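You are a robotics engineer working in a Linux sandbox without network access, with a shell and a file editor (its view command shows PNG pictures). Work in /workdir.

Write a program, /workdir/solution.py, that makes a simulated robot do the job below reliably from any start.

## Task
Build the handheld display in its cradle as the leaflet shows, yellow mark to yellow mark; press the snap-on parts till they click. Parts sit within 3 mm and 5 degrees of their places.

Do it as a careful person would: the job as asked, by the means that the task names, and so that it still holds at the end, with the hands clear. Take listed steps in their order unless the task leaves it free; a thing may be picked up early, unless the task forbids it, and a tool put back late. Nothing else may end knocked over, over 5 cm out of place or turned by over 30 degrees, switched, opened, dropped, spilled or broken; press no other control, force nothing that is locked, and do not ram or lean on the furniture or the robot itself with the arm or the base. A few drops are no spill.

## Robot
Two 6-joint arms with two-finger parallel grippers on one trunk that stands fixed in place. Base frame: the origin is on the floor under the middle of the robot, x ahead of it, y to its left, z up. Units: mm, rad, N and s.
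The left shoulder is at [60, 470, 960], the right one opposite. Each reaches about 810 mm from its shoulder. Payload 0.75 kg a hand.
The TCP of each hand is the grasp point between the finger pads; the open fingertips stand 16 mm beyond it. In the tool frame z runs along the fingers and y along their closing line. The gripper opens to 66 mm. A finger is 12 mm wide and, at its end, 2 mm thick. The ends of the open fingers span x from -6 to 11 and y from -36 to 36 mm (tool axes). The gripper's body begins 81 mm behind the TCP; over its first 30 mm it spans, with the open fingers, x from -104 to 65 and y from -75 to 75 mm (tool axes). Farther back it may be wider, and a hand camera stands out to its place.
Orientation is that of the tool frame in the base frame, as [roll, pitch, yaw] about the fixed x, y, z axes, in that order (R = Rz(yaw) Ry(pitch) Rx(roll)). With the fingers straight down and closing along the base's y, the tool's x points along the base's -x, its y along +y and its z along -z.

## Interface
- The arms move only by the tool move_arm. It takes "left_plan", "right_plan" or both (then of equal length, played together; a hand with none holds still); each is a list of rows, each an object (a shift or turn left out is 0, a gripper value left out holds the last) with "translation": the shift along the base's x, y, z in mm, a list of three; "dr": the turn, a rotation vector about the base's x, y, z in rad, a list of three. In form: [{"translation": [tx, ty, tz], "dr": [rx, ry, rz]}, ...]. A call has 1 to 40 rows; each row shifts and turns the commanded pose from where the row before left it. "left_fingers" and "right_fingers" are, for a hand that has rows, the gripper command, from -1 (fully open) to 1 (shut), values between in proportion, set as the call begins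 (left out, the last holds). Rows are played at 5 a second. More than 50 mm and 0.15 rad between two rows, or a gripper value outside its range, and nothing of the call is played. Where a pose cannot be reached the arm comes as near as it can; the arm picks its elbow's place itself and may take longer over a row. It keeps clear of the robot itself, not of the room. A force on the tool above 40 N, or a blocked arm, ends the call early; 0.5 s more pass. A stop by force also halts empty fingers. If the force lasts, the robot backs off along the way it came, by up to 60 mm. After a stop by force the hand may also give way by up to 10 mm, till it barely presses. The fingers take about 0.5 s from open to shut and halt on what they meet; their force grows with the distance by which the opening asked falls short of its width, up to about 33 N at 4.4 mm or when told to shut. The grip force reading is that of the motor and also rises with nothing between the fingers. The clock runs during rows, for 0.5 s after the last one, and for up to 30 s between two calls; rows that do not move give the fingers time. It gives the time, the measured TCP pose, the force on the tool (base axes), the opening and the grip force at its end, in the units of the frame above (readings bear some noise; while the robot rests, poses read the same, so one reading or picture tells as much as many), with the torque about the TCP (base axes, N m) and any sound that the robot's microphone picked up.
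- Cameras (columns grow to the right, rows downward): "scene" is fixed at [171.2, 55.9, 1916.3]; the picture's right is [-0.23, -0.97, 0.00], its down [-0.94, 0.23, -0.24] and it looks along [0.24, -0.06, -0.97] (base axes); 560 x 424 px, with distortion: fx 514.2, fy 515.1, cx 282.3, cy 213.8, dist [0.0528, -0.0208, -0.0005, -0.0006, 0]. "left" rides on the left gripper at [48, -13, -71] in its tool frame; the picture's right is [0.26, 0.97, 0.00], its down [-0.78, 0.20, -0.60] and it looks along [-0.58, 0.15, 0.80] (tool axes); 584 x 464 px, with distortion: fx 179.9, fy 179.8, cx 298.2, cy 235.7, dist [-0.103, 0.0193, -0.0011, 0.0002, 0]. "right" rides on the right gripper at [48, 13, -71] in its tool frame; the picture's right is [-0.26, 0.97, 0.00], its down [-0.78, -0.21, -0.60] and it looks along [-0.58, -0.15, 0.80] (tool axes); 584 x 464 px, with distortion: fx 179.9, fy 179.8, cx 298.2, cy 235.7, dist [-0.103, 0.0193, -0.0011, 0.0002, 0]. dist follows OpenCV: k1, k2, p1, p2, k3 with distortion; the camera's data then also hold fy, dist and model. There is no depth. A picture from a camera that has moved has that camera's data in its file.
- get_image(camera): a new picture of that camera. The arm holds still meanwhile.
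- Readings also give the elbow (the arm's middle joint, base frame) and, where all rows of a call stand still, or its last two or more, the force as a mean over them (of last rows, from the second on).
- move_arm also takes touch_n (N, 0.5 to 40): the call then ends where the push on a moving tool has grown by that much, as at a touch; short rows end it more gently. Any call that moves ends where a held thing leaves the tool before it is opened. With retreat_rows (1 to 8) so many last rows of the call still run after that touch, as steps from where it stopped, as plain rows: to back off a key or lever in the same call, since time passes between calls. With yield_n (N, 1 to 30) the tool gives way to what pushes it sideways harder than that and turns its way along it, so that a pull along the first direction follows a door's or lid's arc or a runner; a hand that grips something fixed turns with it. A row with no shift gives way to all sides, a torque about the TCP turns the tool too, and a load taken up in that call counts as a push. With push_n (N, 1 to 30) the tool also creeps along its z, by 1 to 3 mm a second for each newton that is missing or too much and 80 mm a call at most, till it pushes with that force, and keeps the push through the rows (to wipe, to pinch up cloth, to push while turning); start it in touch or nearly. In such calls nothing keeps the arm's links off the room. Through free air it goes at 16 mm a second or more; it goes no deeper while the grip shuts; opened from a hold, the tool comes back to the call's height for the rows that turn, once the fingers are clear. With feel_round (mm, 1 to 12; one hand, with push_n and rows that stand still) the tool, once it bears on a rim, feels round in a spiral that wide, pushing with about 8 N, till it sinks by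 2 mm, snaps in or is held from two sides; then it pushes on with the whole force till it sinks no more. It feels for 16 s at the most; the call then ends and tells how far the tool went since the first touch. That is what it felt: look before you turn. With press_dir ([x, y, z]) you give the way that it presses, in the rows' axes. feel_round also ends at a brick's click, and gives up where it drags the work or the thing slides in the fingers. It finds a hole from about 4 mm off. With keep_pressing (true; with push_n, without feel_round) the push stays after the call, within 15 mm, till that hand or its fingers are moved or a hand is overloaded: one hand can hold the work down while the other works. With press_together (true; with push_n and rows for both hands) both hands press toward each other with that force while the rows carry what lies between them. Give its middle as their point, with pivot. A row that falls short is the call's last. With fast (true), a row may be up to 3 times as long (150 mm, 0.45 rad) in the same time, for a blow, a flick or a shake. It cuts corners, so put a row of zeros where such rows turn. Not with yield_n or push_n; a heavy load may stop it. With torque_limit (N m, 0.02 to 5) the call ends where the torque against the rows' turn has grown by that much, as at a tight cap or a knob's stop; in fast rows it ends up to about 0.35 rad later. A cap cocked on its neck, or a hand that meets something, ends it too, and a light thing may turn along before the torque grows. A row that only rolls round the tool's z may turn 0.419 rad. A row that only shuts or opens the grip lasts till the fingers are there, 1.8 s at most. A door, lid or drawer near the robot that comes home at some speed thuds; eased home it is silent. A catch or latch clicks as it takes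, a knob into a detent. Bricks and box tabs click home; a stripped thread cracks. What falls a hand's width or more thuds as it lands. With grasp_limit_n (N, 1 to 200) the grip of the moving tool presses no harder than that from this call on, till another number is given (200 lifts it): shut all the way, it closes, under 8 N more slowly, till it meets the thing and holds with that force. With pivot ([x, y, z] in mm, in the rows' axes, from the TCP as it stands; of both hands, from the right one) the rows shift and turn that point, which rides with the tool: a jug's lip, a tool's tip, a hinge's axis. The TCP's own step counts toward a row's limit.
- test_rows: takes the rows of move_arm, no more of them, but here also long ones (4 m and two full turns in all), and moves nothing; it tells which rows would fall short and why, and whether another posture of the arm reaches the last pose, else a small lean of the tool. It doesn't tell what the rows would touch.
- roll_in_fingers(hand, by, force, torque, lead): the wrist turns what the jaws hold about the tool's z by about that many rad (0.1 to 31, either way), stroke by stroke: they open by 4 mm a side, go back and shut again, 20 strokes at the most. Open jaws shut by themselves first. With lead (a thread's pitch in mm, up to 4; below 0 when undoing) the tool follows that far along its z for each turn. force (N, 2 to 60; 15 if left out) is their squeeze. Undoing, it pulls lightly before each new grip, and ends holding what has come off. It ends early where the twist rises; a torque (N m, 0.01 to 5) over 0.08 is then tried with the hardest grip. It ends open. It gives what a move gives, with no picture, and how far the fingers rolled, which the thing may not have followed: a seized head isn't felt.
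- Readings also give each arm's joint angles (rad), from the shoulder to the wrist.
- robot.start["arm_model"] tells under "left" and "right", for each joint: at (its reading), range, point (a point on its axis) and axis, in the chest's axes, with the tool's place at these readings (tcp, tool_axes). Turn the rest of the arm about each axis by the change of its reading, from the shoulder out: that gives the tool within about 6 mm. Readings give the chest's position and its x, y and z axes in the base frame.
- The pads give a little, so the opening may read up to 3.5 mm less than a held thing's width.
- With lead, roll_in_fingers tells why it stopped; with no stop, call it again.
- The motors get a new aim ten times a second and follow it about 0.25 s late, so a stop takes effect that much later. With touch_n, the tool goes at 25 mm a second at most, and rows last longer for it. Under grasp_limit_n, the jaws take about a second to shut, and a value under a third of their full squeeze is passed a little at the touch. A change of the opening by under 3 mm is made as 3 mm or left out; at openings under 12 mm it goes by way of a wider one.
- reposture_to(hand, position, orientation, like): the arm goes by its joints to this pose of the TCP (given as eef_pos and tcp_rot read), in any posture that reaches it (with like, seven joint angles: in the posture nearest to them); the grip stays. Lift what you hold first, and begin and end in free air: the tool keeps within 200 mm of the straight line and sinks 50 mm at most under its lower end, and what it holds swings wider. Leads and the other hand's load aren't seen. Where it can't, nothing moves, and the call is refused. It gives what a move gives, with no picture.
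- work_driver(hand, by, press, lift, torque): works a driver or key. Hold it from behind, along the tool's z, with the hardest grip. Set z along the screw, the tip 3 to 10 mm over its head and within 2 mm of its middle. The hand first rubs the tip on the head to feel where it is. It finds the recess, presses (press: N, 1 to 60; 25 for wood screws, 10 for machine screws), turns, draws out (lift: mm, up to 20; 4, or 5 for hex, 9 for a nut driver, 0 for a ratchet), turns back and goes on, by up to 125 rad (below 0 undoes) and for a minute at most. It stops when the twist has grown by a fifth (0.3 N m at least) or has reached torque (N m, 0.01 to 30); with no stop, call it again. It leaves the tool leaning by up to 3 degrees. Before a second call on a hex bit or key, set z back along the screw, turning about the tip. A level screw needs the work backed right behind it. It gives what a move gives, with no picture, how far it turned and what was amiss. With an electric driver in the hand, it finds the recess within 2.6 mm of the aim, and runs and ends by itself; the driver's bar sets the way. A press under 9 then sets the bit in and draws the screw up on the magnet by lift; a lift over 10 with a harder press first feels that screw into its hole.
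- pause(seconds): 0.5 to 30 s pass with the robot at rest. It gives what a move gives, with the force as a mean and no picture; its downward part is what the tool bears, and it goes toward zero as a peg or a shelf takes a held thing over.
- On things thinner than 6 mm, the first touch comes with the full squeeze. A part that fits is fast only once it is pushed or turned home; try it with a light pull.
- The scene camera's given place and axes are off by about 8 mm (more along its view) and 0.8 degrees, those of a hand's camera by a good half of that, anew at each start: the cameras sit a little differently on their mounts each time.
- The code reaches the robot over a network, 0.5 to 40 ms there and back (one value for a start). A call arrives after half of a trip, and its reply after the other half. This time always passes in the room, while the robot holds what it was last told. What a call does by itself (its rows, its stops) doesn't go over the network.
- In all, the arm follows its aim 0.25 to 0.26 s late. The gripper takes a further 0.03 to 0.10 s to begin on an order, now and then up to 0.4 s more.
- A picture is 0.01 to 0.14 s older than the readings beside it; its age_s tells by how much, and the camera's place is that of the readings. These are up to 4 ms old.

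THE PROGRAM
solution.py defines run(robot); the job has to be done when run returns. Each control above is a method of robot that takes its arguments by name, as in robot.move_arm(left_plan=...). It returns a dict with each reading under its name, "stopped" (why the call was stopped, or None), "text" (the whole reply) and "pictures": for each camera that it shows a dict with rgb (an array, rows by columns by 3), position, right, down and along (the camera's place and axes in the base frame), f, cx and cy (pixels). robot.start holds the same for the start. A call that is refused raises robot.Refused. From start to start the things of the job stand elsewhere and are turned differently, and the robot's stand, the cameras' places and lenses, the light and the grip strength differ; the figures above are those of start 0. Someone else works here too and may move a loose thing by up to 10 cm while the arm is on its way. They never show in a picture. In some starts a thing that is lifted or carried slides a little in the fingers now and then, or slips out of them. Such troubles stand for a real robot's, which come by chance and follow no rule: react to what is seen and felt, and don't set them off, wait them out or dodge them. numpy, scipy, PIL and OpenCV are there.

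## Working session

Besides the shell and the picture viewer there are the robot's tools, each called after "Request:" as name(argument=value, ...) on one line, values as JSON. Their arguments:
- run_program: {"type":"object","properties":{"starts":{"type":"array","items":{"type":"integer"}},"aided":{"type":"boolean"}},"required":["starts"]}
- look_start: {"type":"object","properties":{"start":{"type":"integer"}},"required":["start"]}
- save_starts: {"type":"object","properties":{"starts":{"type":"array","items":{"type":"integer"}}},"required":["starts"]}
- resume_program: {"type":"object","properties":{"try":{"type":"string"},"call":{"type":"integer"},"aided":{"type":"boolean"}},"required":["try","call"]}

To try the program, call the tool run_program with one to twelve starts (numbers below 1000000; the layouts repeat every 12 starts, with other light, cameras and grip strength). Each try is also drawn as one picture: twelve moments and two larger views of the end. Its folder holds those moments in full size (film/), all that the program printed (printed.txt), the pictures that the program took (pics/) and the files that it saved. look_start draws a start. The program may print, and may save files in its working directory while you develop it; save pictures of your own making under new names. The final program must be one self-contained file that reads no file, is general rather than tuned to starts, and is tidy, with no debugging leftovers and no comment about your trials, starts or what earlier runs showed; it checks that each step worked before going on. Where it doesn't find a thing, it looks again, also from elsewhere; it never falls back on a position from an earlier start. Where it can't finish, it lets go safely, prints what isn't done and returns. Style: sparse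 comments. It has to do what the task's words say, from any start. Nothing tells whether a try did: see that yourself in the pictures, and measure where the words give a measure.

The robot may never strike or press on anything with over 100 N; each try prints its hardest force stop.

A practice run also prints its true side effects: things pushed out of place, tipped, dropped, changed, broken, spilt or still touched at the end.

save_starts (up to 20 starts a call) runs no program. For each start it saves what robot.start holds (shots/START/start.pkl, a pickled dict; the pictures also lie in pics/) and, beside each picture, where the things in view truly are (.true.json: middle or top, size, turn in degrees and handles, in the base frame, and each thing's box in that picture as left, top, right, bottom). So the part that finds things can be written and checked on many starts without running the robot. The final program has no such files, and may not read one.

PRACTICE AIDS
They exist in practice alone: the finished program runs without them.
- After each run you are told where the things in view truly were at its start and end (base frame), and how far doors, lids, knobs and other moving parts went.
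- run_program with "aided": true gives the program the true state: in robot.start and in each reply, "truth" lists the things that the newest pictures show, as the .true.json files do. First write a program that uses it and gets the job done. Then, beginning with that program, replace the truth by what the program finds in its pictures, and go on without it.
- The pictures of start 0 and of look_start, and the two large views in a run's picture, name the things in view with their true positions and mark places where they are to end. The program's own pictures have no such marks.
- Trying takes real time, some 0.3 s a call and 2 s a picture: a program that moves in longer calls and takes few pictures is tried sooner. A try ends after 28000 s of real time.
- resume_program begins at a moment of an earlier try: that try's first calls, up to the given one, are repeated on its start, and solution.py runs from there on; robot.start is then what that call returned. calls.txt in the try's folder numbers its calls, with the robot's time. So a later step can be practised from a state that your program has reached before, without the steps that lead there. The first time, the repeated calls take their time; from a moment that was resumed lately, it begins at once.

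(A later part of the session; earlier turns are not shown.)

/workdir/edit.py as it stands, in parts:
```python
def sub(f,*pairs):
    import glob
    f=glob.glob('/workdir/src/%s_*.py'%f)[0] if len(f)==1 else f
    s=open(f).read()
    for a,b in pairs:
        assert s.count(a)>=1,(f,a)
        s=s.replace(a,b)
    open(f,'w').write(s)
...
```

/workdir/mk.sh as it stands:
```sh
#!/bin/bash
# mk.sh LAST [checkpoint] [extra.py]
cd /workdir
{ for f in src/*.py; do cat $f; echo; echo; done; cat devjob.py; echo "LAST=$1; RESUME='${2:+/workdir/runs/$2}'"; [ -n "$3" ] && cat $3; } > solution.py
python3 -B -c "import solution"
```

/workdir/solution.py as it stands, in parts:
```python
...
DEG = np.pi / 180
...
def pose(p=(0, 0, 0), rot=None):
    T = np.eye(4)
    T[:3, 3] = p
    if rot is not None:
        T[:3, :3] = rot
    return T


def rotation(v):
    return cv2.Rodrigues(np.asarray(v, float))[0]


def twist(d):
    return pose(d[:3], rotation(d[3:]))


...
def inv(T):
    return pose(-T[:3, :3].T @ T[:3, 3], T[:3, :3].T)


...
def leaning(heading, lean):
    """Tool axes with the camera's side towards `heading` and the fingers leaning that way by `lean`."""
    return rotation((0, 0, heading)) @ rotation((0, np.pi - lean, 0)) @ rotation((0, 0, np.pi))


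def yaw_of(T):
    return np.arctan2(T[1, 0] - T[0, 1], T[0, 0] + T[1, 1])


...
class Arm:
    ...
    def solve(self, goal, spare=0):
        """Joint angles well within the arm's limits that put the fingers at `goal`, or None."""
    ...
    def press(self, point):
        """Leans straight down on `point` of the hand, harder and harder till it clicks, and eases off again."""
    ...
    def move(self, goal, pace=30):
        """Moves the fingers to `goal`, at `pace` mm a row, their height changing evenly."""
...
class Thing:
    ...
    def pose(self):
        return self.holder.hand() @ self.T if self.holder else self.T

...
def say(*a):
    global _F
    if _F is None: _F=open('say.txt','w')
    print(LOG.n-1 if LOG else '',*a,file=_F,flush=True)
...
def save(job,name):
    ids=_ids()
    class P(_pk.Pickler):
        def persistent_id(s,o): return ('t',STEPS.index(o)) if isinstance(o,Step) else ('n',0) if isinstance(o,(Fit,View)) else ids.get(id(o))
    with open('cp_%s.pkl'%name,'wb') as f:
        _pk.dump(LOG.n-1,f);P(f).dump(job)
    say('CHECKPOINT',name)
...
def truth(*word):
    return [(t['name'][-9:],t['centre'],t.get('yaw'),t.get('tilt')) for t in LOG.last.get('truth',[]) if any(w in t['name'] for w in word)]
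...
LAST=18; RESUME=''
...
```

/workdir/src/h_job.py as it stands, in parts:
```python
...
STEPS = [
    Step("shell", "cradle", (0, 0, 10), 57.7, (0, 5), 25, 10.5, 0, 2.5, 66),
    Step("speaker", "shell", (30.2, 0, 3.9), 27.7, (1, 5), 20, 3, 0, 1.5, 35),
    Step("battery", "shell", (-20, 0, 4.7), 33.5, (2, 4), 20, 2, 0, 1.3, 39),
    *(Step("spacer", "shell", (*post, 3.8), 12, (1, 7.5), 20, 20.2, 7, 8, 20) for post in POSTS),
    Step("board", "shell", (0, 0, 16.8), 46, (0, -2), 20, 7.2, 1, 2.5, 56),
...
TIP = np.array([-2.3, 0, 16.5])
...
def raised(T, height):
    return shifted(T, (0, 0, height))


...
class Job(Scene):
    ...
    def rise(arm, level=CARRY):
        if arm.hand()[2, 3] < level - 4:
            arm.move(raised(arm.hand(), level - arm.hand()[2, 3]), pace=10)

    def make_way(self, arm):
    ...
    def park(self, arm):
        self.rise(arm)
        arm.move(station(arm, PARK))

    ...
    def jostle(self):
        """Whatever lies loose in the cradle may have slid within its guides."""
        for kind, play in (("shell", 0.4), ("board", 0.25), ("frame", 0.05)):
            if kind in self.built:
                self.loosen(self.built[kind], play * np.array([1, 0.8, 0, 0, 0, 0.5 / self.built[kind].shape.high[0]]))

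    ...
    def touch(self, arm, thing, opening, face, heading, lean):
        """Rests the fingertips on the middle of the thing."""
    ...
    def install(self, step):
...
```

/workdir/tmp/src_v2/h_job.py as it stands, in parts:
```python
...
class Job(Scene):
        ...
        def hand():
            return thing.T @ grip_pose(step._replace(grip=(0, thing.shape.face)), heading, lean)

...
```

```bash
cd /workdir && cat src/e_belief.py src/f_arm.py src/g_scene.py
```

```text
# ---------------------------------------------------------------- what is known

class Belief:
    """One Kalman filter over the errors of both arms and of every thing's pose."""

    def __init__(self):
        self.P, self.members = np.zeros((0, 0)), []

    def join(self, member, sigmas):
        n = len(self.P)
        self.P = block_diag(self.P, np.diag(np.square(sigmas)))
        self.members.append(member)
        return slice(n, len(self.P))

    def rows(self, *blocks):
        H = np.zeros((len(blocks[0][1]), len(self.P)))
        for slot, block in blocks:
            H[:, slot] += block
        return H

    def loosen(self, slot, sigmas):
        self.P[slot, slot] += np.diag(np.square(sigmas))

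    def rewrite(self, slot, H):
        """The errors in `slot` become H times the present errors."""
        self.P[slot] = H @ self.P
        self.P[:, slot] = self.P @ H.T

    def update(self, H, miss, noise):
        gain = np.linalg.solve(H @ self.P @ H.T + noise, H @ self.P).T
        change = gain @ miss
        self.P -= gain @ H @ self.P
        self.P = (self.P + self.P.T) / 2
        for member in self.members:
            member.correct(change[member.slot])


# ---------------------------------------------------------------- one arm

class Trouble(Exception):
    """A step did not work."""


class Lost(Trouble):
    """A part is not where it should be."""


class Arm:
    """An arm with its calibration. Joint angles `q` are as the motors read; poses are of the true fingers."""
    # joint offsets, shoulder and elbow sag, twists of base and tool, a twist that only holds near by, the camera's mount
    DOUBT = np.r_[[0.04] * 6, 0.01, 0.01, [3] * 3, [0.008] * 3, [2] * 3, [0.008] * 3, [0.35] * 3, [0.002] * 3,
                  5, 5, 8, [0.012] * 3]
    LOCAL, MOUNT = slice(20, 26), slice(26, 32)
    LONGEST = 597
    FRICTION = np.array([2.6, 0, 6, 2.7, 4.5, 2.5]) / 1000
    PLAY = np.array([2.7, 15, 7.5, 2.5, 3.8, 2.8]) / 1000
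    STIFFNESS = np.array([240, 240, 227, 190, 190, 190]) * 1000
    REVERSAL = np.array([0.8, 0.5, 3, 2, 2, 2]) / 1000
    SCATTER = np.array([1.5, 2, 2, 2.5, 3, 3]) / 1000

    def __init__(self, robot, side, belief):
        self.robot, self.side, self.belief = robot, side, belief
        self.sign = 1 if side == "left" else -1
        model, chest = robot.start["arm_model"][side], np.array(robot.start["chest position"])
        self.real = [i for i, (low, high) in enumerate(model["range"]) if high > low]
        self.zero, self.range, points, axes = (np.array(model[k])[self.real] for k in ("at", "range", "point", "axis"))
        self.points, self.axes = points + chest, axes / norm(axes)[:, None]
        self.tool = pose(model["tcp"] + chest, Rotation.from_matrix(np.transpose(model["tool_axes"])).as_matrix())
        self.mount = inv(self.stated_pose(robot.start)) @ View(robot.start["pictures"][side]).T
        self.errors, self.slot = np.zeros(len(self.DOUBT)), belief.join(self, self.DOUBT)
        self.trail, self.shoulder_play = np.array([0, 5, 7, -1, 0, 0]) / 1000, 0.045
        self.way, self.middle = np.zeros(6), np.zeros(6)
        self.command, self.adrift, self.snaps = None, False, 0
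        self.read(robot.start)
        self.last_look = self.hand()

    def correct(self, change):
        self.errors += change

    def chain(self, q):
        """The tool pose that the robot reckons with, and its Jacobian."""
        T, centres, axes = np.eye(4), np.empty((6, 3)), np.empty((6, 3))
        for i, angle in enumerate(q - self.zero):
            centres[i], axes[i] = apply(T, self.points[i]), T[:3, :3] @ self.axes[i]
            R = rotation(self.axes[i] * angle)
            T = T @ pose(self.points[i] - R @ self.points[i], R)
        T = T @ self.tool
        return T, np.c_[np.cross(axes, T[:3, 3] - centres), axes].T

    def hand(self, q=None, errors=None):
        q, e = self.q if q is None else q, self.errors if errors is None else errors
        sag = np.r_[0, e[6] * (np.sin(q[1]) - 0.7), e[7] * (np.sin(q[1] + q[2]) - 1), 0, 0, 0]
        base = pose(self.points[1])
        return base @ twist(e[8:14]) @ inv(base) @ self.chain(q + e[:6] + sag)[0] @ twist(e[14:20]) @ twist(e[20:26])

    def camera(self, errors=None):
        e = self.errors if errors is None else errors
        return self.hand(errors=e) @ self.mount @ twist(e[self.MOUNT])

    def sensitivity(self, frame, in_hand):
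        """How each of the arm's errors makes a body at `frame` seem twisted to the camera."""
        T = self.camera()
        steps = np.diag(self.DOUBT) * 1e-3
        J = np.array([untwist(inv(T) @ self.camera(self.errors + d)) / d.sum() for d in steps]).T
        if in_hand:
            J[:, :self.MOUNT.start] = 0
        return -adjoint(inv(frame) @ T) @ J

    def look(self):
        keep = 0.9 * np.exp(-norm(gap(self.last_look, self.hand()) * LEVER) / 150)
        slot = slice(self.slot.start + self.LOCAL.start, self.slot.start + self.LOCAL.stop)
        self.belief.rewrite(slot, self.belief.rows((slot, keep * np.eye(6))))
        self.belief.loosen(slot, np.sqrt(1 - keep ** 2) * self.DOUBT[self.LOCAL])
        self.errors[self.LOCAL] *= keep
        self.last_look = self.hand()
        view = View(self.call("get_image", camera=self.side)["pictures"][self.side])
        view.T, view.fingers = self.camera(), self.fingers()
        return view

    def joints(self, goal, seed, model=None):
        q = np.array(seed, float)
        for _ in range(40):
            T, J = self.chain(q)
            miss = gap(model(q) if model else T, goal)
            if np.abs(miss * LEVER).max() < 0.005:
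                return q
            J = J * LEVER[:, None]
            step = np.linalg.solve(J.T @ J + 25 * np.eye(6), J.T @ (miss * LEVER))
            q += step * min(1, 0.5 / np.abs(step).max())
            q[2] = max(q[2], 0.25)
        return None

    def solve(self, goal, spare=0):
        """Joint angles well within the arm's limits that put the fingers at `goal`, or None."""
        wrist = apply(goal, (0, 0, -200)) - self.points[1]
        if norm(wrist) > self.LONGEST + 15:
            return None
        waist = -self.sign * np.arctan2(wrist[1], wrist[0])
        roll = wrap(waist + self.sign * np.arctan2(-goal[1, 0], -goal[0, 0]))
        q = self.joints(goal, (waist, 0.5, 1.1, 0, 1.4, roll), self.hand)
        if q is None:
            return None
        q = wrap(q)
        wrist = apply(self.chain(q)[0], (0, 0, -200)) - self.points[1]
        within = (q > self.range[:, 0] + 0.015) & (q < self.range[:, 1] - 0.015)
        return q if within.all() and norm(wrist) < self.LONGEST - spare else None

    def call(self, control, **arguments):
        reply = getattr(self.robot, control)(**arguments)
        self.snaps += sum(line.count("snap") for line in reply["text"].splitlines() if line.startswith("heard"))
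        return reply

    def stated_pose(self, reply):
        turn = Rotation.from_euler("xyz", reply[self.side + "_tcp_rot"])
        return pose(reply[self.side + "_eef_pos"], turn.as_matrix())

    def read(self, reply):
        """The joint readings are coarse, so the tool's pose refines them."""
        angles = np.array(reply[self.side + "_joint angles"])[self.real]
        T, J = self.chain(angles)
        weight = 1 / np.array([0.05] * 3 + [0.0007] * 3) ** 2
        miss = gap(T, self.stated_pose(reply))
        self.q = angles + np.linalg.solve((J.T * weight) @ J + np.eye(6) / 0.0005 ** 2, (J.T * weight) @ miss)
        self.opening = reply[self.side + "_gripper_width"]
        self.force = np.array(reply[self.side + "_contact_force"])
        self.reply = reply

    def lag(self, q, way):
        """How far the joints rest from their command after turning the given way."""
        lag = self.trail - self.FRICTION * way
        lag[1] += self.shoulder_play * self.load(q) * (1 - way[1]) / 2
        return lag

    @staticmethod
    def load(q):
        return 0.2 + 0.45 * np.sin(q[1] + 0.2) + 0.35 * np.sin(q[1] + q[2])

    def take_control(self, q):
        """Goes to `q` in free air, after which the robot's commanded pose is known."""
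        self.aim, self.command, self.adrift = q, q - self.lag(q, self.way), False
        T, like = self.chain(self.command)[0], np.zeros(7)
        like[self.real] = q
        self.read(self.call("reposture_to", hand=self.side, position=T[:3, 3].tolist(), like=like.tolist(),
                            orientation=Rotation.from_matrix(T[:3, :3]).as_euler("xyz").tolist()))

    def play(self, rows, **options):
        """Returns whether all rows were played."""
        self.read(self.call("move_arm", **{self.side + "_plan": rows}, **options))
        if self.reply["stopped"]:
            say("  STOP", self.reply["stopped"][:110])
            self.command, self.aim, self.adrift = self.q, self.q, False
            if "left the tool" in self.reply["stopped"]:
                raise Lost("the part slipped from the fingers")
        return not self.reply["stopped"]

    def send(self, commands, **options):
        rows, T = [], self.chain(self.command)[0]
        for q in commands:
            step, T = gap(T, self.chain(q)[0]), self.chain(q)[0]
            count = int(max(norm(step[:3]) / 49, norm(step[3:]) / 0.148)) + 1
            rows += [{"translation": (step[:3] / count).tolist(), "dr": (step[3:] / count).tolist()}] * count
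        if not all(self.play(rows[i:i + 40], **options) for i in range(0, len(rows), 40)):
            return False
        self.command = commands[-1]
        return True

    def follow(self, path):
        """Drives through the joint angles in `path`, with each joint's friction taken up ahead."""
        self.aim = np.r_[self.q[0], self.aim[1:]]
        self.way[0] = 0
        commands = []
        for q in path:
            way = np.clip(self.way + (q - self.aim) / self.REVERSAL, -1, 1)
            if abs(way[1] - self.way[1]) > 0.5:
                commands.append(self.aim - self.lag(self.aim, way))
            self.aim, self.way = q, way
            commands.append(q - self.lag(q, way))
        if not self.send([*commands, commands[-1]]):
            raise Trouble("the %s arm met something" % self.side)
        if self.adrift:
            self.take_control(self.aim)
        J = self.chain(self.q)[1] / np.array([0.4] * 3 + [0.006] * 3)[:, None]
        miss = 0.6 * np.linalg.solve(J.T @ J + np.diag(self.SCATTER ** -2), J.T @ J @ (self.q - self.aim))
        if self.way[1] < 0.9:
            self.shoulder_play += 0.36 * (self.q - self.aim)[1] * (self.way[1] < -0.9)
            miss *= [0, 0, 0.2, 0.2, 0.2, 0.2]
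        self.trail += miss * [0.3, 1, 1, 1, 1, 1]
        self.middle = self.q - self.command + self.PLAY * self.way

    def nudge(self, point, target):
        """One short step down that brings `point` of the hand to `target`, allowing for the joints' play.

        The commanded orientation stays as it is, because any turn scatters the arm by a millimetre.
        """
        before, (T, J) = self.q, self.chain(self.command)
        miss, per_mm = target - apply(self.hand(), point), np.linalg.inv(J)[:, :3]
        effect = np.array([apply(self.hand(before + d), point) - target + miss for d in 1e-3 * np.eye(6)]) * 1e3
        shift, rng = miss, np.random.default_rng(0)
        for width in (2.5, 0.8, 0.25):
            trial = np.vstack([shift, shift + width * rng.standard_normal((1500, 3))])
            turned = self.command + trial @ per_mm.T + self.middle - before
            risk = np.c_[0.14 * (trial - miss * [0, 0, 1]), 200 * np.maximum(self.PLAY[1] - turned[:, 1], 0)]
            turned -= np.clip(turned, -self.PLAY, self.PLAY)
            shift = trial[norm(np.c_[(turned @ effect - miss) * [1, 1, 0.5], risk]).argmin()]
        self.send([self.joints(shifted(T, shift), self.command)])
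        lag, slid = self.q - self.command, np.abs(self.q - before) > 7e-4
        self.way = np.where(slid, np.sign(self.q - before), self.way)
        seen = np.where(slid, lag + self.PLAY * self.way, np.clip(self.middle, lag - self.PLAY, lag + self.PLAY))
        self.middle += 0.5 * (seen - self.middle)
        self.aim = self.q

    def shift(self, d):
        self.send([self.joints(shifted(self.chain(self.command)[0], d), self.command)])
        self.aim = self.q

    def bear(self, force, shifts=np.zeros((3, 3)), **options):
        """The robot itself keeps a downward push through the shifts, which leaves its command unknown."""
        self.adrift = True
        self.play([{"translation": d.tolist()} for d in shifts], push_n=force, press_dir=[0, 0, -1], **options)
        self.command, self.aim = self.q - self.middle + self.PLAY * self.way, self.q
        if not self.adrift:
            self.command = self.q

    def press(self, point):
        """Leans straight down on `point` of the hand, harder and harder till it clicks, and eases off again."""
        rest, start, down = self.command, apply(self.hand(), point), np.array([0, 0, -1])
        wrench = np.r_[down, np.cross(start - self.hand()[:3, 3], down)]
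        per_newton = wrench @ self.chain(self.q)[1] / self.STIFFNESS
        snaps = self.snaps
        for force in range(4, 54, 4):
            done = self.send([rest + force * per_newton] * 2)
            say("   press", force, apply(self.hand(), point) - start, "F", self.force)
            if self.snaps > snaps or not done or norm((apply(self.hand(), point) - start)[:2]) > 4:
                break
        if done:
            self.send([rest + share * force * per_newton for share in (0.75, 0.5, 0.25, 0, 0)])
        self.aim = self.q

    def move(self, goal, pace=30):
        """Moves the fingers to `goal`, at `pace` mm a row, their height changing evenly."""
        q = self.solve(goal)
        if q is None:
            raise Trouble("a pose is out of reach")
        if norm(gap(self.hand(self.aim), self.hand())[:3]) > 4:
            self.aim = self.q
        start = self.hand(self.aim)
        count = int(1.4 * max(norm(gap(start, goal)[:3]) / pace, np.abs(q - self.aim).max() / 0.1)) + 1
        path = []
        for s in (1 - np.cos(np.arange(1, count + 1) * np.pi / count)) / 2:
            between = self.aim + s * (q - self.aim)
            if count > 3:
                rise = start[2, 3] + s * (goal[2, 3] - start[2, 3]) - self.hand(between)[2, 3]
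                bend = np.array([0, 1, 0, 0, -1, 0])
                between = between + bend * rise / (self.chain(between)[1][2] @ bend)
            path.append(between)
        self.follow(path)

    def fingers(self):
        T = self.hand()
        return [(shape, T @ pose((0, side * self.opening / 2, 0))) for side, shape in zip(SIDES, FINGERS)]

    def set_opening(self, opening, rows=3, **options):
        options[self.side + "_fingers"] = float(np.clip(1 - opening / 33, -1, 1))
        self.send([self.command] * rows, **options)


# ---------------------------------------------------------------- the things and how they are seen

class Thing:
    """A body whose pose `T` is given in the base frame, or in the tool frame while a hand holds it."""

    def __init__(self, belief, kind, T):
        self.become(kind)
        self.T, self.holder, self.parent = T, None, None
        self.slot = belief.join(self, [2, 2, 0.4, 0.003, 0.003, 0.03 if self.period else 1e-4])

    def become(self, kind):
        self.kind, self.shape = kind, SHAPES[kind]
        self.ground, self.period = WAITING[kind][1:]

    def correct(self, change):
        self.T = self.T @ twist(change)

    def pose(self):
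        return self.holder.hand() @ self.T if self.holder else self.T

    def rests_on(self, other):
        return self is other or self.parent is not None and self.parent.rests_on(other)


class Scene:
    def __init__(self, robot):
        self.belief, self.things = Belief(), []
        self.arms = [Arm(robot, side, self.belief) for side in ("left", "right")]

    def add(self, kind, T):
        self.things.append(Thing(self.belief, kind, T))
        return self.things[-1]

    def bodies(self, without=None):
        return [(t.shape, t.pose()) for t in self.things if t is not without]

    def loosen(self, thing, sigmas):
        """The thing may have shifted, and with it all that rests on it."""
        G = self.belief.rows(*((t.slot, adjoint(inv(t.pose()) @ thing.pose()).T)
                               for t in self.things if t.rests_on(thing))).T * sigmas
        self.belief.P += G @ G.T

    def reset(self, thing, T, sigmas, parent=None, holder=None):
        """Gives the thing a new pose, known to `sigmas` relative to its parent."""
        thing.T, thing.parent, thing.holder = T, parent, holder
        tie = (parent.slot, adjoint(inv(T) @ parent.T)) if parent else (thing.slot, np.zeros((6, 6)))
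        self.belief.rewrite(thing.slot, self.belief.rows(tie))
        self.belief.loosen(thing.slot, sigmas)

    @staticmethod
    def evidence(fit, view):
        """The twist that a fit reports, and its covariance with what the models leave out."""
        doubt = np.linalg.inv(fit.info + np.diag([1 / 60 ** 2] * 3 + [1.0] * 3))
        sight = apply(inv(fit.frame), view.T[:3, 3])
        blur = 0.25 / (norm(fit.edges.uv.std(0)) + 1)
        floor = np.diag(np.square([0.1 + 0.0008 * norm(sight)] * 3 + [0.003 + 0.6 * blur] * 2 + [0.002]))
        floor[:3, :3] += np.outer(sight, sight) * (0.001 + blur) ** 2
        return doubt @ fit.pull, doubt + floor

    def measure(self, arm, view, thing, slack=np.zeros(6), least=0.4):
        """Refines the belief with the thing's edges in `view`. If they disagree, it has moved by up to `slack`."""
        frame, view.T = thing.pose(), arm.camera()
        H = self.belief.rows((thing.slot, np.eye(6)), (arm.slot, arm.sensitivity(frame, thing.holder is arm)))
        known = H @ self.belief.P @ H.T
        others = [*self.bodies(thing), *arm.fingers(), *((s, frame @ T) for s, T in thing.ground)]
        shape = shaded(view, thing.shape, frame, others) if thing.holder else thing.shape
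        fit = Fit(view, [(shape, frame)], frame, known + np.diag(np.square(slack) + FUZZ ** 2), others)
        thing.fit = fit
        if fit.count < 8 or fit.score < least:
            return False
        miss, noise = self.evidence(fit, view)
        thing.surprise = miss @ np.linalg.solve(known + noise, miss)
        if miss @ np.linalg.solve(known + noise + np.diag(np.square(slack) + FUZZ ** 2), miss) > 22:
            return False
        if thing.surprise > 16:
            self.loosen(thing, slack)
        self.belief.update(H, miss, noise)
        return True

    def fit_fingers(self, arm, view):
        """Finds the camera's place on the gripper from the fingers in its picture."""
        hand, fingers = arm.hand(), arm.fingers()
        H = self.belief.rows((arm.slot, arm.sensitivity(hand, True)))
        known, view.T = H @ self.belief.P @ H.T, arm.camera()
        seeds = [np.zeros(6)]
        if np.trace(known) > 9:
            seeds += [side * np.r_[d, 0, 0, 0] for d in root(known[:3, :3]).T * 1.3 for side in SIDES]
        fits = [Fit(view, [(s, hand @ twist(d) @ inv(hand) @ T) for s, T in fingers], hand @ twist(d),
                    known + np.diag(FUZZ ** 2), self.bodies()) for d in seeds]
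        fit, seed = max(zip(fits, seeds), key=lambda pair: pair[0].score)
        arm.fit = fit
        if fit.score > 0.4:
            miss, noise = self.evidence(fit, view)
            self.belief.update(H, miss + seed, noise)
        return fit.score > 0.4

    def candidates(self, arm, view, kind, foot=None):
        """Places where `view` shows a part of this kind, each with a mark for how surely."""
        (usual, ground, period), shape, found = WAITING[kind], SHAPES[kind], []
        foot, ground, lie = (usual, ground, (1, 0.005, 0.005)) if foot is None else (foot, [], (3, 0.03, 0.03))
        radius = norm(shape.high[:2])
        for first in sightings(view, shape, foot, ground, period, 9 if radius < 18 else 4):
            S = arm.sensitivity(first, False)
            doubt = S @ self.belief.P[arm.slot, arm.slot] @ S.T + np.diag(np.square([50, 50, *lie, 1]))
            near = np.array([3, 3, np.inf, np.inf, np.inf, max(0.06, 1.7 / radius) if period else 1e-3])
            doubt = np.linalg.inv(np.linalg.inv(doubt) + np.diag(near ** -2))
            for T in (first, first @ flat(0, 0, 0, np.pi))[:2 if period > np.pi else 1]:
                fit = Fit(view, [(shape, T)], T, doubt, [*view.fingers, *((s, T @ U) for s, U in ground)])
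                if fit.score > 0.3:
                    others = [*view.fingers, *((s, fit.frame @ U) for s, U in ground)]
                    whole = view.shows(view.project(apply(fit.frame, shape.corners))).mean()
                    mark = fit.score * likeness(view, shape, fit.frame, others) * whole * fit.count / (fit.count + 4)
                    found.append((mark, flat(*fit.frame[:2, 3], foot, yaw_of(fit.frame)), view))
        return found


FUZZ = np.array([0.3, 0.3, 0.5, 0.005, 0.005, 0.004])
```

```bash
cd /workdir && cat src/d_vision.py
```

```text
# ---------------------------------------------------------------- fitting models to pictures

class View:
    """A picture, its lens and the best known pose of its camera."""
    lenses = {}

    def __init__(self, picture):
        self.rgb = np.asarray(picture["rgb"], np.float32)
        self.f = np.array([picture["f"], picture.get("fy", picture["f"])])
        self.c = np.array([picture["cx"], picture["cy"]])
        self.dist = np.array(picture.get("dist", [0] * 5), float)
        self.size = np.array(self.rgb.shape[1::-1])
        axes = np.array([picture["right"], picture["down"], picture["along"]], float).T
        self.T = pose(picture["position"], Rotation.from_matrix(axes).as_matrix())
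        self.blurred = {}

    def pixels(self, q):
        z = np.maximum(q[..., 2], 0.2 * norm(q[..., :2]) + 1e-6)
        x, y = q[..., 0] / z, q[..., 1] / z
        k1, k2, p1, p2, k3 = self.dist
        r = x * x + y * y
        gain = 1 + r * (k1 + r * (k2 + r * k3))
        return np.stack([x * gain + 2 * p1 * x * y + p2 * (r + 2 * x * x),
                         y * gain + 2 * p2 * x * y + p1 * (r + 2 * y * y)], -1) * self.f + self.c

    def project(self, pts):
        return self.pixels(apply(inv(self.T), pts))

    def rays(self, uv):
        key = (*self.f, *self.c, *self.dist)
        if key not in self.lenses:
            grid = np.stack(np.meshgrid(*map(np.arange, self.size)), -1).reshape(-1, 1, 2).astype(np.float32)
            K = np.array([[self.f[0], 0, self.c[0]], [0, self.f[1], self.c[1]], [0, 0, 1]])
            xy = cv2.undistortPointsIter(grid, K, self.dist, None, None, (cv2.TERM_CRITERIA_COUNT, 30, 0))
            self.lenses[key] = xy.reshape(*self.size[::-1], 2)
        xy = lookup(self.lenses[key], uv).astype(float)
        d = np.concatenate([xy, np.ones_like(xy[..., :1])], -1) @ self.T[:3, :3].T
        return d / norm(d)[..., None]

    def shows(self, uv, margin=3):
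        """The gripper's body may fill the lowest fifth of a picture."""
        return ((uv > margin) & (uv < self.size * [1, 0.8] - 1 - margin)).all(-1)

    def image(self, scale):
        if scale not in self.blurred:
            self.blurred[scale] = cv2.GaussianBlur(self.rgb, (0, 0), 0.6 * scale) if scale > 1 else self.rgb
        return self.blurred[scale]


def lookup(image, uv):
    pts = np.asarray(uv, np.float32).reshape(-1, 2)
    padded = np.vstack([pts, np.zeros((1024 - len(pts) % 1024, 2), np.float32)]).reshape(-1, 1024, 2)
    out = cv2.remap(image, padded, None, cv2.INTER_LINEAR, borderMode=cv2.BORDER_REPLICATE)
    return out.reshape(-1, *image.shape[2:])[:len(pts)].reshape(*np.shape(uv)[:-1], *image.shape[2:])


class Edges:
    """The visible edge points of the bodies in `group`, each with the colour profile expected across it."""
    TAPS = np.arange(-3.25, 3.3, 0.5)

    def __init__(self, view, group, others=(), scale=1, most=900):
        self.view, self.scale, eye = view, scale, view.T[:3, 3]
        parts = []
        for index, (shape, T) in enumerate(group):
            sight = shape.pts - apply(inv(T), eye)
            k = np.flatnonzero(shape.sharp | ((shape.n0 * sight).sum(1) * (shape.n1 * sight).sum(1) < 0))
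            parts.append(np.c_[apply(T, shape.pts[k]), shape.along[k] @ T[:3, :3].T, np.full(len(k), index), k])
        parts = np.vstack(parts)
        parts = parts[view.shows(view.project(parts[:, :3]), 4 * scale)]
        scene = [*group, *others]
        sight = parts[:, :3] - eye
        parts = parts[cast(scene, eye, sight / norm(sight)[:, None])[0] > norm(sight) - 0.7]
        uv = view.project(parts[:, :3])
        tangent = (view.project(parts[:, :3] + 0.01 * parts[:, 3:6]) - uv) * 100
        length = norm(tangent) + 1e-6
        spacing = max(2.0 * scale, length.sum() / most)
        keep = np.diff(np.cumsum(np.minimum(length / spacing, 1)) // 1, prepend=0) > 0
        parts, uv, tangent = parts[keep], uv[keep], (tangent / length[:, None])[keep]
        normal = tangent[:, ::-1] * [1, -1]

        taps = uv[:, None] + normal[:, None] * self.TAPS[:, None] * scale
        depth, colour, owner = cast(scene, eye, view.rays(taps).reshape(-1, 3))
        depth, owner = depth.reshape(-1, 14), owner.reshape(-1, 14)
        far = norm(parts[:, :3] - eye)[:, None]
        own = ((owner == parts[:, 6:7]) & (np.abs(depth - far) < 0.03 * scale * far))[:, 6:8].any(1)
        covered = ((owner >= len(group)) & (depth < far - 1) | (owner == -2)).any(1) | ~view.shows(taps, 0).all(1)
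        colour = colour.reshape(-1, 14, 3)
        step = norm(colour[:, 7] - colour[:, 6])
        slope = gaussian_filter1d(np.diff(colour, axis=1), 1.7, axis=1, mode="constant")
        k = own & ~covered & (step > 8)
        self.pts, self.source = parts[k, :3], parts[k, 6:].astype(int)
        self.uv, self.normal, self.tangent, self.slope = uv[k], normal[k], tangent[k], slope[k]
        self.contrast = np.sqrt((self.slope ** 2).sum((1, 2)))
        self.weight = self.contrast / (self.contrast + 25)

    def response(self, reach):
        """How well each profile matches the picture at shifts of half a scaled pixel, within +-reach steps."""
        along = np.arange(-reach - 6.5, reach + 7) * 0.5 * self.scale
        line = self.uv[:, None] + self.normal[:, None] * along[:, None]
        image = self.view.image(self.scale)
        seen = sum(lookup(image, line + self.tangent[:, None] * k * self.scale) for k in (-0.8, 0, 0.8)) / 3
        seen = sliding_window_view(np.diff(seen, axis=1), 13, axis=1)
        window = np.exp(-0.5 * (np.arange(-6, 7) / 4.0) ** 2).astype(np.float32)
        match = np.einsum("nscw,nwc->ns", seen, (self.slope * window[:, None]).astype(np.float32))
        energy = np.einsum("nscw,w->ns", seen * seen, window)
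        expected = np.sqrt(np.einsum("nwc,w->n", self.slope ** 2, window))[:, None]
        match = match / expected / np.sqrt(energy + 4 + (0.2 * expected) ** 2)
        return np.where(self.view.shows(line[:, 6:-7], 0), match, 0)

    def bleed(self):
        """Which way, and how much, each edge is pushed by a bright side that is overexposed."""
        behind, ahead = (lookup(self.view.rgb, self.uv + side * 2.5 * self.normal).mean(1) for side in SIDES)
        return np.clip((behind - ahead) / 60, -1, 1) * np.clip((np.maximum(behind, ahead) - 225) / 25, 0.25, 1)

    def jacobian(self, frame):
        """Pixels across each edge for a small twist of the group in `frame`."""
        local = apply(inv(frame), self.pts)
        steps = np.diag([0.01] * 3 + [1e-4] * 3)
        return np.stack([((self.view.project(apply(frame @ twist(d), local)) - self.uv) * self.normal).sum(1) / d.sum()
                         for d in steps], 1)


def peaks(table, centre, width):
    """Per row: place (in steps from the middle) and height of the best peak near `centre`."""
    reach = table.shape[1] // 2
    steps = np.arange(-reach, reach + 1)
    is_peak = np.zeros(table.shape, bool)
    is_peak[:, 1:-1] = (table[:, 1:-1] >= table[:, :-2]) & (table[:, 1:-1] > table[:, 2:])
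    best = np.where(is_peak, table * np.exp(-0.5 * ((steps - centre[:, None]) / width) ** 2), 0).argmax(1)
    best, rows = np.clip(best, 1, 2 * reach - 1), np.arange(len(table))
    a, b, c = table[rows, best - 1], table[rows, best], table[rows, best + 1]
    return (best - reach + np.clip(0.5 * (a - c) / np.minimum(a - 2 * b + c, -1e-6), -1, 1),
            np.where(is_peak[rows, best], np.maximum(b, 0), 0))


def search(table, J, weight, spread):
    """The twist within the prior `spread` that puts most edges on a response."""
    reach, rows, rng = table.shape[1] // 2, np.arange(len(table)), np.random.default_rng(0)
    gain = np.pad(np.maximum(table, 0) ** 2 * weight[:, None], ((0, 0), (1, 1))) / weight.sum()
    gain, J = gaussian_filter1d(gain, 1.0, axis=1), (J @ spread).astype(np.float32)
    best = np.zeros((1, 6))
    for width in (1.1, 0.45, 0.2, 0.08):
        trial = np.vstack([best, best[rng.integers(len(best), size=1200)] + width * rng.standard_normal((1200, 6))])
        index = np.clip(np.rint(trial.astype(np.float32) @ J.T).astype(int) + reach + 1, 0, 2 * reach + 2)
        best = trial[np.argsort(0.004 * (trial ** 2).sum(1) - gain[rows, index].sum(1))[:12]]
    return spread @ best[0]


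BLEED = 0.8


class Fit:
    """Moves `group` as one body till its edges lie on the picture's.

    `doubt` is the covariance of a twist in `frame` beforehand. The picture alone says: info @ twist = pull.
    """

    def __init__(self, view, group, frame, doubt, others=()):
        doubt = doubt + np.diag([1e-4] * 3 + [1e-8] * 3)
        prior, spread = np.linalg.inv(doubt), root(doubt)
        self.frame, self.score, self.count = frame, 0.0, 0
        play = norm(spread[:3]).max() * view.f[0] / norm(frame[:3, 3] - view.T[:3, 3])
        size = np.ptp(view.project(np.vstack([apply(T, s.corners) for s, T in group])), axis=0).min()
        scales = (4, 2, 1, 1) if play > 6 and size > 60 else (2, 1, 1) if play > 1.5 and size > 25 else (1, 1)
        for stage, scale in enumerate(scales):
            move = self.frame @ inv(frame)
            edges = Edges(view, [(s, move @ T) for s, T in group], others, scale, 350 if scale > 1 else 800)
            self.count = len(edges.pts)
            if self.count < 5:
                self.score = 0.0
                break
            J = edges.jacobian(self.frame) * 2 / scale
            reach = int(np.clip(2.6 * norm(J @ spread).max(), 8, 40)) if stage == 0 else 8
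            table = edges.response(reach)
            if group[0][0].glossy:
                table = np.maximum(table, -0.75 * table)
            d = np.r_[search(table, J, edges.weight, spread) if stage == 0 else np.zeros(6), BLEED]
            J, belief = np.c_[J, edges.bleed() / scale], block_diag(prior, BLEED ** -2)
            expected = np.r_[-untwist(inv(frame) @ self.frame), BLEED]
            for width in (3.0, 2.5, 2.0, 1.5, 1.5):
                at, height = peaks(table, J @ d, 1.5 * width)
                w = edges.weight * height ** 2 / (1 + ((at - J @ d) / width) ** 2) ** 2 * min(1.0, 60 / self.count)
                info = (J.T * w) @ J
                d = np.linalg.solve(info + belief, (J.T * w) @ at + belief @ expected)
            self.frame = self.frame @ twist(d[:6])
            self.info = info[:6, :6] - np.outer(info[6, :6], info[6, :6]) / (info[6, 6] + belief[6, 6])
            self.pull = (self.info + prior) @ untwist(inv(frame) @ self.frame)
            self.edges, self.miss, self.bled = edges, (at - J @ d) * scale / 2, d[6]
            self.agree = height * np.exp(-0.5 * (self.miss / (0.9 * scale)) ** 2)
            self.score = float(self.agree @ edges.weight / edges.weight.sum())


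def tint(rgb):
    rgb = np.asarray(rgb, float) + 15
    return rgb / rgb.sum(-1, keepdims=True) - 1 / 3


def colours(view, shape, T, others):
    """Seen and expected colours at points on a body, and which points lie on it and which beside it."""
    uv = view.project(apply(T, shape.corners))
    low, high = uv.min(0), uv.max(0)
    uv = np.stack(np.meshgrid(*np.linspace(low - 4, high + 4, 40).T), -1).reshape(-1, 2)
    uv = uv[view.shows(uv)]
    _, expected, owner = cast([(shape, T), *others], view.T[:3, 3], view.rays(uv))
    return lookup(view.rgb, uv), expected, owner == 0, (owner != 0) & (expected.max(1) > 20)


def shaded(view, shape, T, others):
    """The shape as dim as it looks in the shadow of the fingers."""
    seen, expected, on, _ = colours(view, shape, T, others)
    shape = copy(shape)
    if on.sum() > 60:
        shape.light = np.clip(np.median(seen[on].sum(1) / expected[on].sum(1)), 0.2, 1)
    return shape


def likeness(view, shape, T, others):
    seen, expected, on, beside = colours(view, shape, T, others)
    if on.sum() < 60:
        return 0.0
    light = np.log((seen.sum(1) + 60) / (expected.sum(1) + 60))
    seen, expected = tint(seen), tint(expected)
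    strength = np.clip((seen * expected).sum(1) / (norm(expected) ** 2 + 1e-6), 0.55, 1.4)
    match = np.exp(-(norm(seen - strength[:, None] * expected) / 0.07) ** 2 - (light / 0.9) ** 2)
    _, hue, share = np.unique(np.rint(expected[on] * 7) @ (1, 10, 100), return_inverse=True, return_counts=True)
    return np.average(match[on], weights=share[hue] ** -0.6) * (0.5 + 0.5 * match[beside].sum() / max(beside.sum(), 1))


def slopes(image):
    """Colour gradients along x and y, of unit length where they are strong."""
    image = cv2.GaussianBlur(np.asarray(image, np.float32), (0, 0), 1.0)
    gx, gy = cv2.Sobel(image, -1, 1, 0, scale=1 / 8), cv2.Sobel(image, -1, 0, 1, scale=1 / 8)
    size = np.sqrt((gx * gx + gy * gy).sum(2, keepdims=True) + 12)
    return gx / size, gy / size


def sketch(bodies, eye, centre, cells):
    """The colours that `eye` would see through a level grid round `centre`."""
    rays = np.stack([*np.meshgrid(cells, cells), np.zeros((len(cells),) * 2)], -1).reshape(-1, 3) + centre - eye
    return cast(bodies, eye, rays / norm(rays)[:, None])[1].reshape(len(cells), -1, 3).astype(np.float32)


def sightings(view, shape, foot, ground, period, count):
    """The flat poses at which the body best matches the picture, laid out on the plane of the body's top."""
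    radius, eye, top = norm(shape.corners[:, :2]).max(), view.T[:3, 3], foot + shape.face
    step = float(np.clip(radius / 14, 1.3, 4))
    half, reach = int(radius / step) + (4 if period else 9), 1.1 * (eye[2] - top) + radius
    cells, span = np.arange(-half, half + 1) * step, np.arange(-reach - 8 * step, reach + 8 * step, step)
    pts = np.stack([*np.meshgrid(eye[0] + span, eye[1] + span), np.full((len(span),) * 2, top)], -1)
    uv, mask = view.project(pts), np.ones(view.rgb.shape[:2], np.float32)
    for solid, U in ((solid, U) for s, U in view.fingers for solid in s.solids):
        cv2.fillConvexPoly(mask, cv2.convexHull(view.project(apply(U, solid.pts)).astype(np.int32)), 0)
    clear = (view.shows(uv) * lookup(cv2.erode(mask, np.ones((9, 9))), uv))[..., None]
    seen = [g * clear for g in slopes(lookup(view.image(2 if step > 2 else 1), uv))]
    pts = pts[half:-half, half:-half]
    best, turn = np.zeros(pts.shape[:2], np.float32), np.zeros(pts.shape[:2])

    def match(plan, rows, columns):
        model = slopes(plan)
        window = np.s_[rows[0]:rows[-1] + len(cells), columns[0]:columns[-1] + len(cells)]
        return (sum(cv2.matchTemplate(a[window], b, cv2.TM_CCORR) for a, b in zip(seen, model))
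                / (np.square(model).sum() + 10))

    def bodies(x, y):
        return [(shape, flat(x, y, foot)), *((s, flat(x, y, foot) @ U) for s, U in ground)]

    everywhere = np.arange(len(pts))
    if period:
        plan = sketch(bodies(0, 0), np.array([0, 0, top + 3000]), (0, 0, top), cells)
        for yaw in np.arange(0, period, 2 * step / radius):
            M = cv2.getRotationMatrix2D((half, half), -yaw / DEG, 1)
            score = match(cv2.warpAffine(plan, M, plan.shape[:2], borderMode=cv2.BORDER_REPLICATE), *[everywhere] * 2)
            best, turn = np.maximum(best, score), np.where(score > best, yaw, turn)
    else:
        for rows, columns in product(np.array_split(everywhere, 6), repeat=2):
            centre = pts[rows[len(rows) // 2], columns[len(columns) // 2]]
            best[np.ix_(rows, columns)] = match(sketch(bodies(*centre[:2]), eye, centre, cells), rows, columns)
    found = []
    for _ in range(count):
        row, column = np.unravel_index(best.argmax(), best.shape)
        if best[row, column] > 0.15:
            found.append(flat(*pts[row, column, :2], foot, turn[row, column]))
        cv2.circle(best, (int(column), int(row)), int(0.6 * radius / step) + 3, 0, -1)
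    return found
```

```bash
cd /workdir && cat edit.py && python3 - <<'E'
from edit import *
sub('src/h_job.py','''        if arm.hand()[2, 3] < level - 4:
            arm.move(raised(arm.hand(), level - arm.hand()[2, 3]), pace=10)
''','''        lack = level - arm.hand()[2, 3]
        goals = (raised(arm.hand(), lack) @ twist(np.r_[0, 0, 0, 0, turn * DEG, 0]) for turn in (0, 8, -8, 20, -20, 40, -40))
        if lack > 4:
            arm.move(next((goal for goal in goals if arm.solve(goal) is not None), arm.hand()), pace=10)
''')
E
cat > exp13.py <<'E'
def main(job,first):
    for k in range(first,LAST):
        save(job,k);job.install(STEPS[k])
        if k in (1,2):
            th=job.built[STEPS[k].kind];arm=job.arms[1]
            n=arm.snaps
            h=yaw_of(arm.hand()@pose((0,0,0),rotation((np.pi,0,0))))
            hd=np.arctan2(*(inv(th.T)[:3,:3]@arm.hand()[:3,0])[1::-1])
            job.touch(arm,th,0,th.shape.face,hd,30*DEG);arm.press(TIP)
            say('PROBE',STEPS[k].kind,arm.snaps-n,truth('batt','speak'))
            job.jostle();job.rise(arm)
    save(job,LAST)
    for arm in job.arms: job.park(arm)
E
python3 - <<'E'
import sys; sys.path.insert(0,'/workdir')
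import os; os.chdir('/workdir'); os.system('./mk.sh 18 "" exp13.py')
import solution as S, numpy as np
T=S.leaning(0.7,30*S.DEG); print(np.arctan2(T[1,0],T[0,0]))
E
```

```text
def sub(f,*pairs):
    import glob
    f=glob.glob('/workdir/src/%s_*.py'%f)[0] if len(f)==1 else f
    s=open(f).read()
    for a,b in pairs:
        assert s.count(a)>=1,(f,a)
        s=s.replace(a,b)
    open(f,'w').write(s)
def cut(f,a,b,new):
    import glob
    f=glob.glob('/workdir/src/%s_*.py'%f)[0] if len(f)==1 else f
    s=open(f).read();i=s.index(a);j=s.index(b,i) if b else len(s)
    open(f,'w').write(s[:i]+new+s[j:])
0.7000000000000001Traceback (most recent call last):
  File "<stdin>", line 2, in <module>
  File "/workdir/edit.py", line 5, in sub
    for a,b in pairs:
        ^^^
ValueError: too many values to unpack (expected 2)
```

```bash
cd /workdir && python3 - <<'E'
from edit import *
sub('h',('''        if arm.hand()[2, 3] < level - 4:
            arm.move(raised(arm.hand(), level - arm.hand()[2, 3]), pace=10)
''','''        lack = level - arm.hand()[2, 3]
        goals = (raised(arm.hand(), lack) @ twist(np.r_[0, 0, 0, 0, turn * DEG, 0]) for turn in (0, 8, -8, 20, -20, 40, -40))
        if lack > 4:
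            arm.move(next((goal for goal in goals if arm.solve(goal) is not None), arm.hand()), pace=10)
'''))
E
./mk.sh 18 "" exp13.py; cp -r src tmp/src_v3
```

```text
(no output)
```

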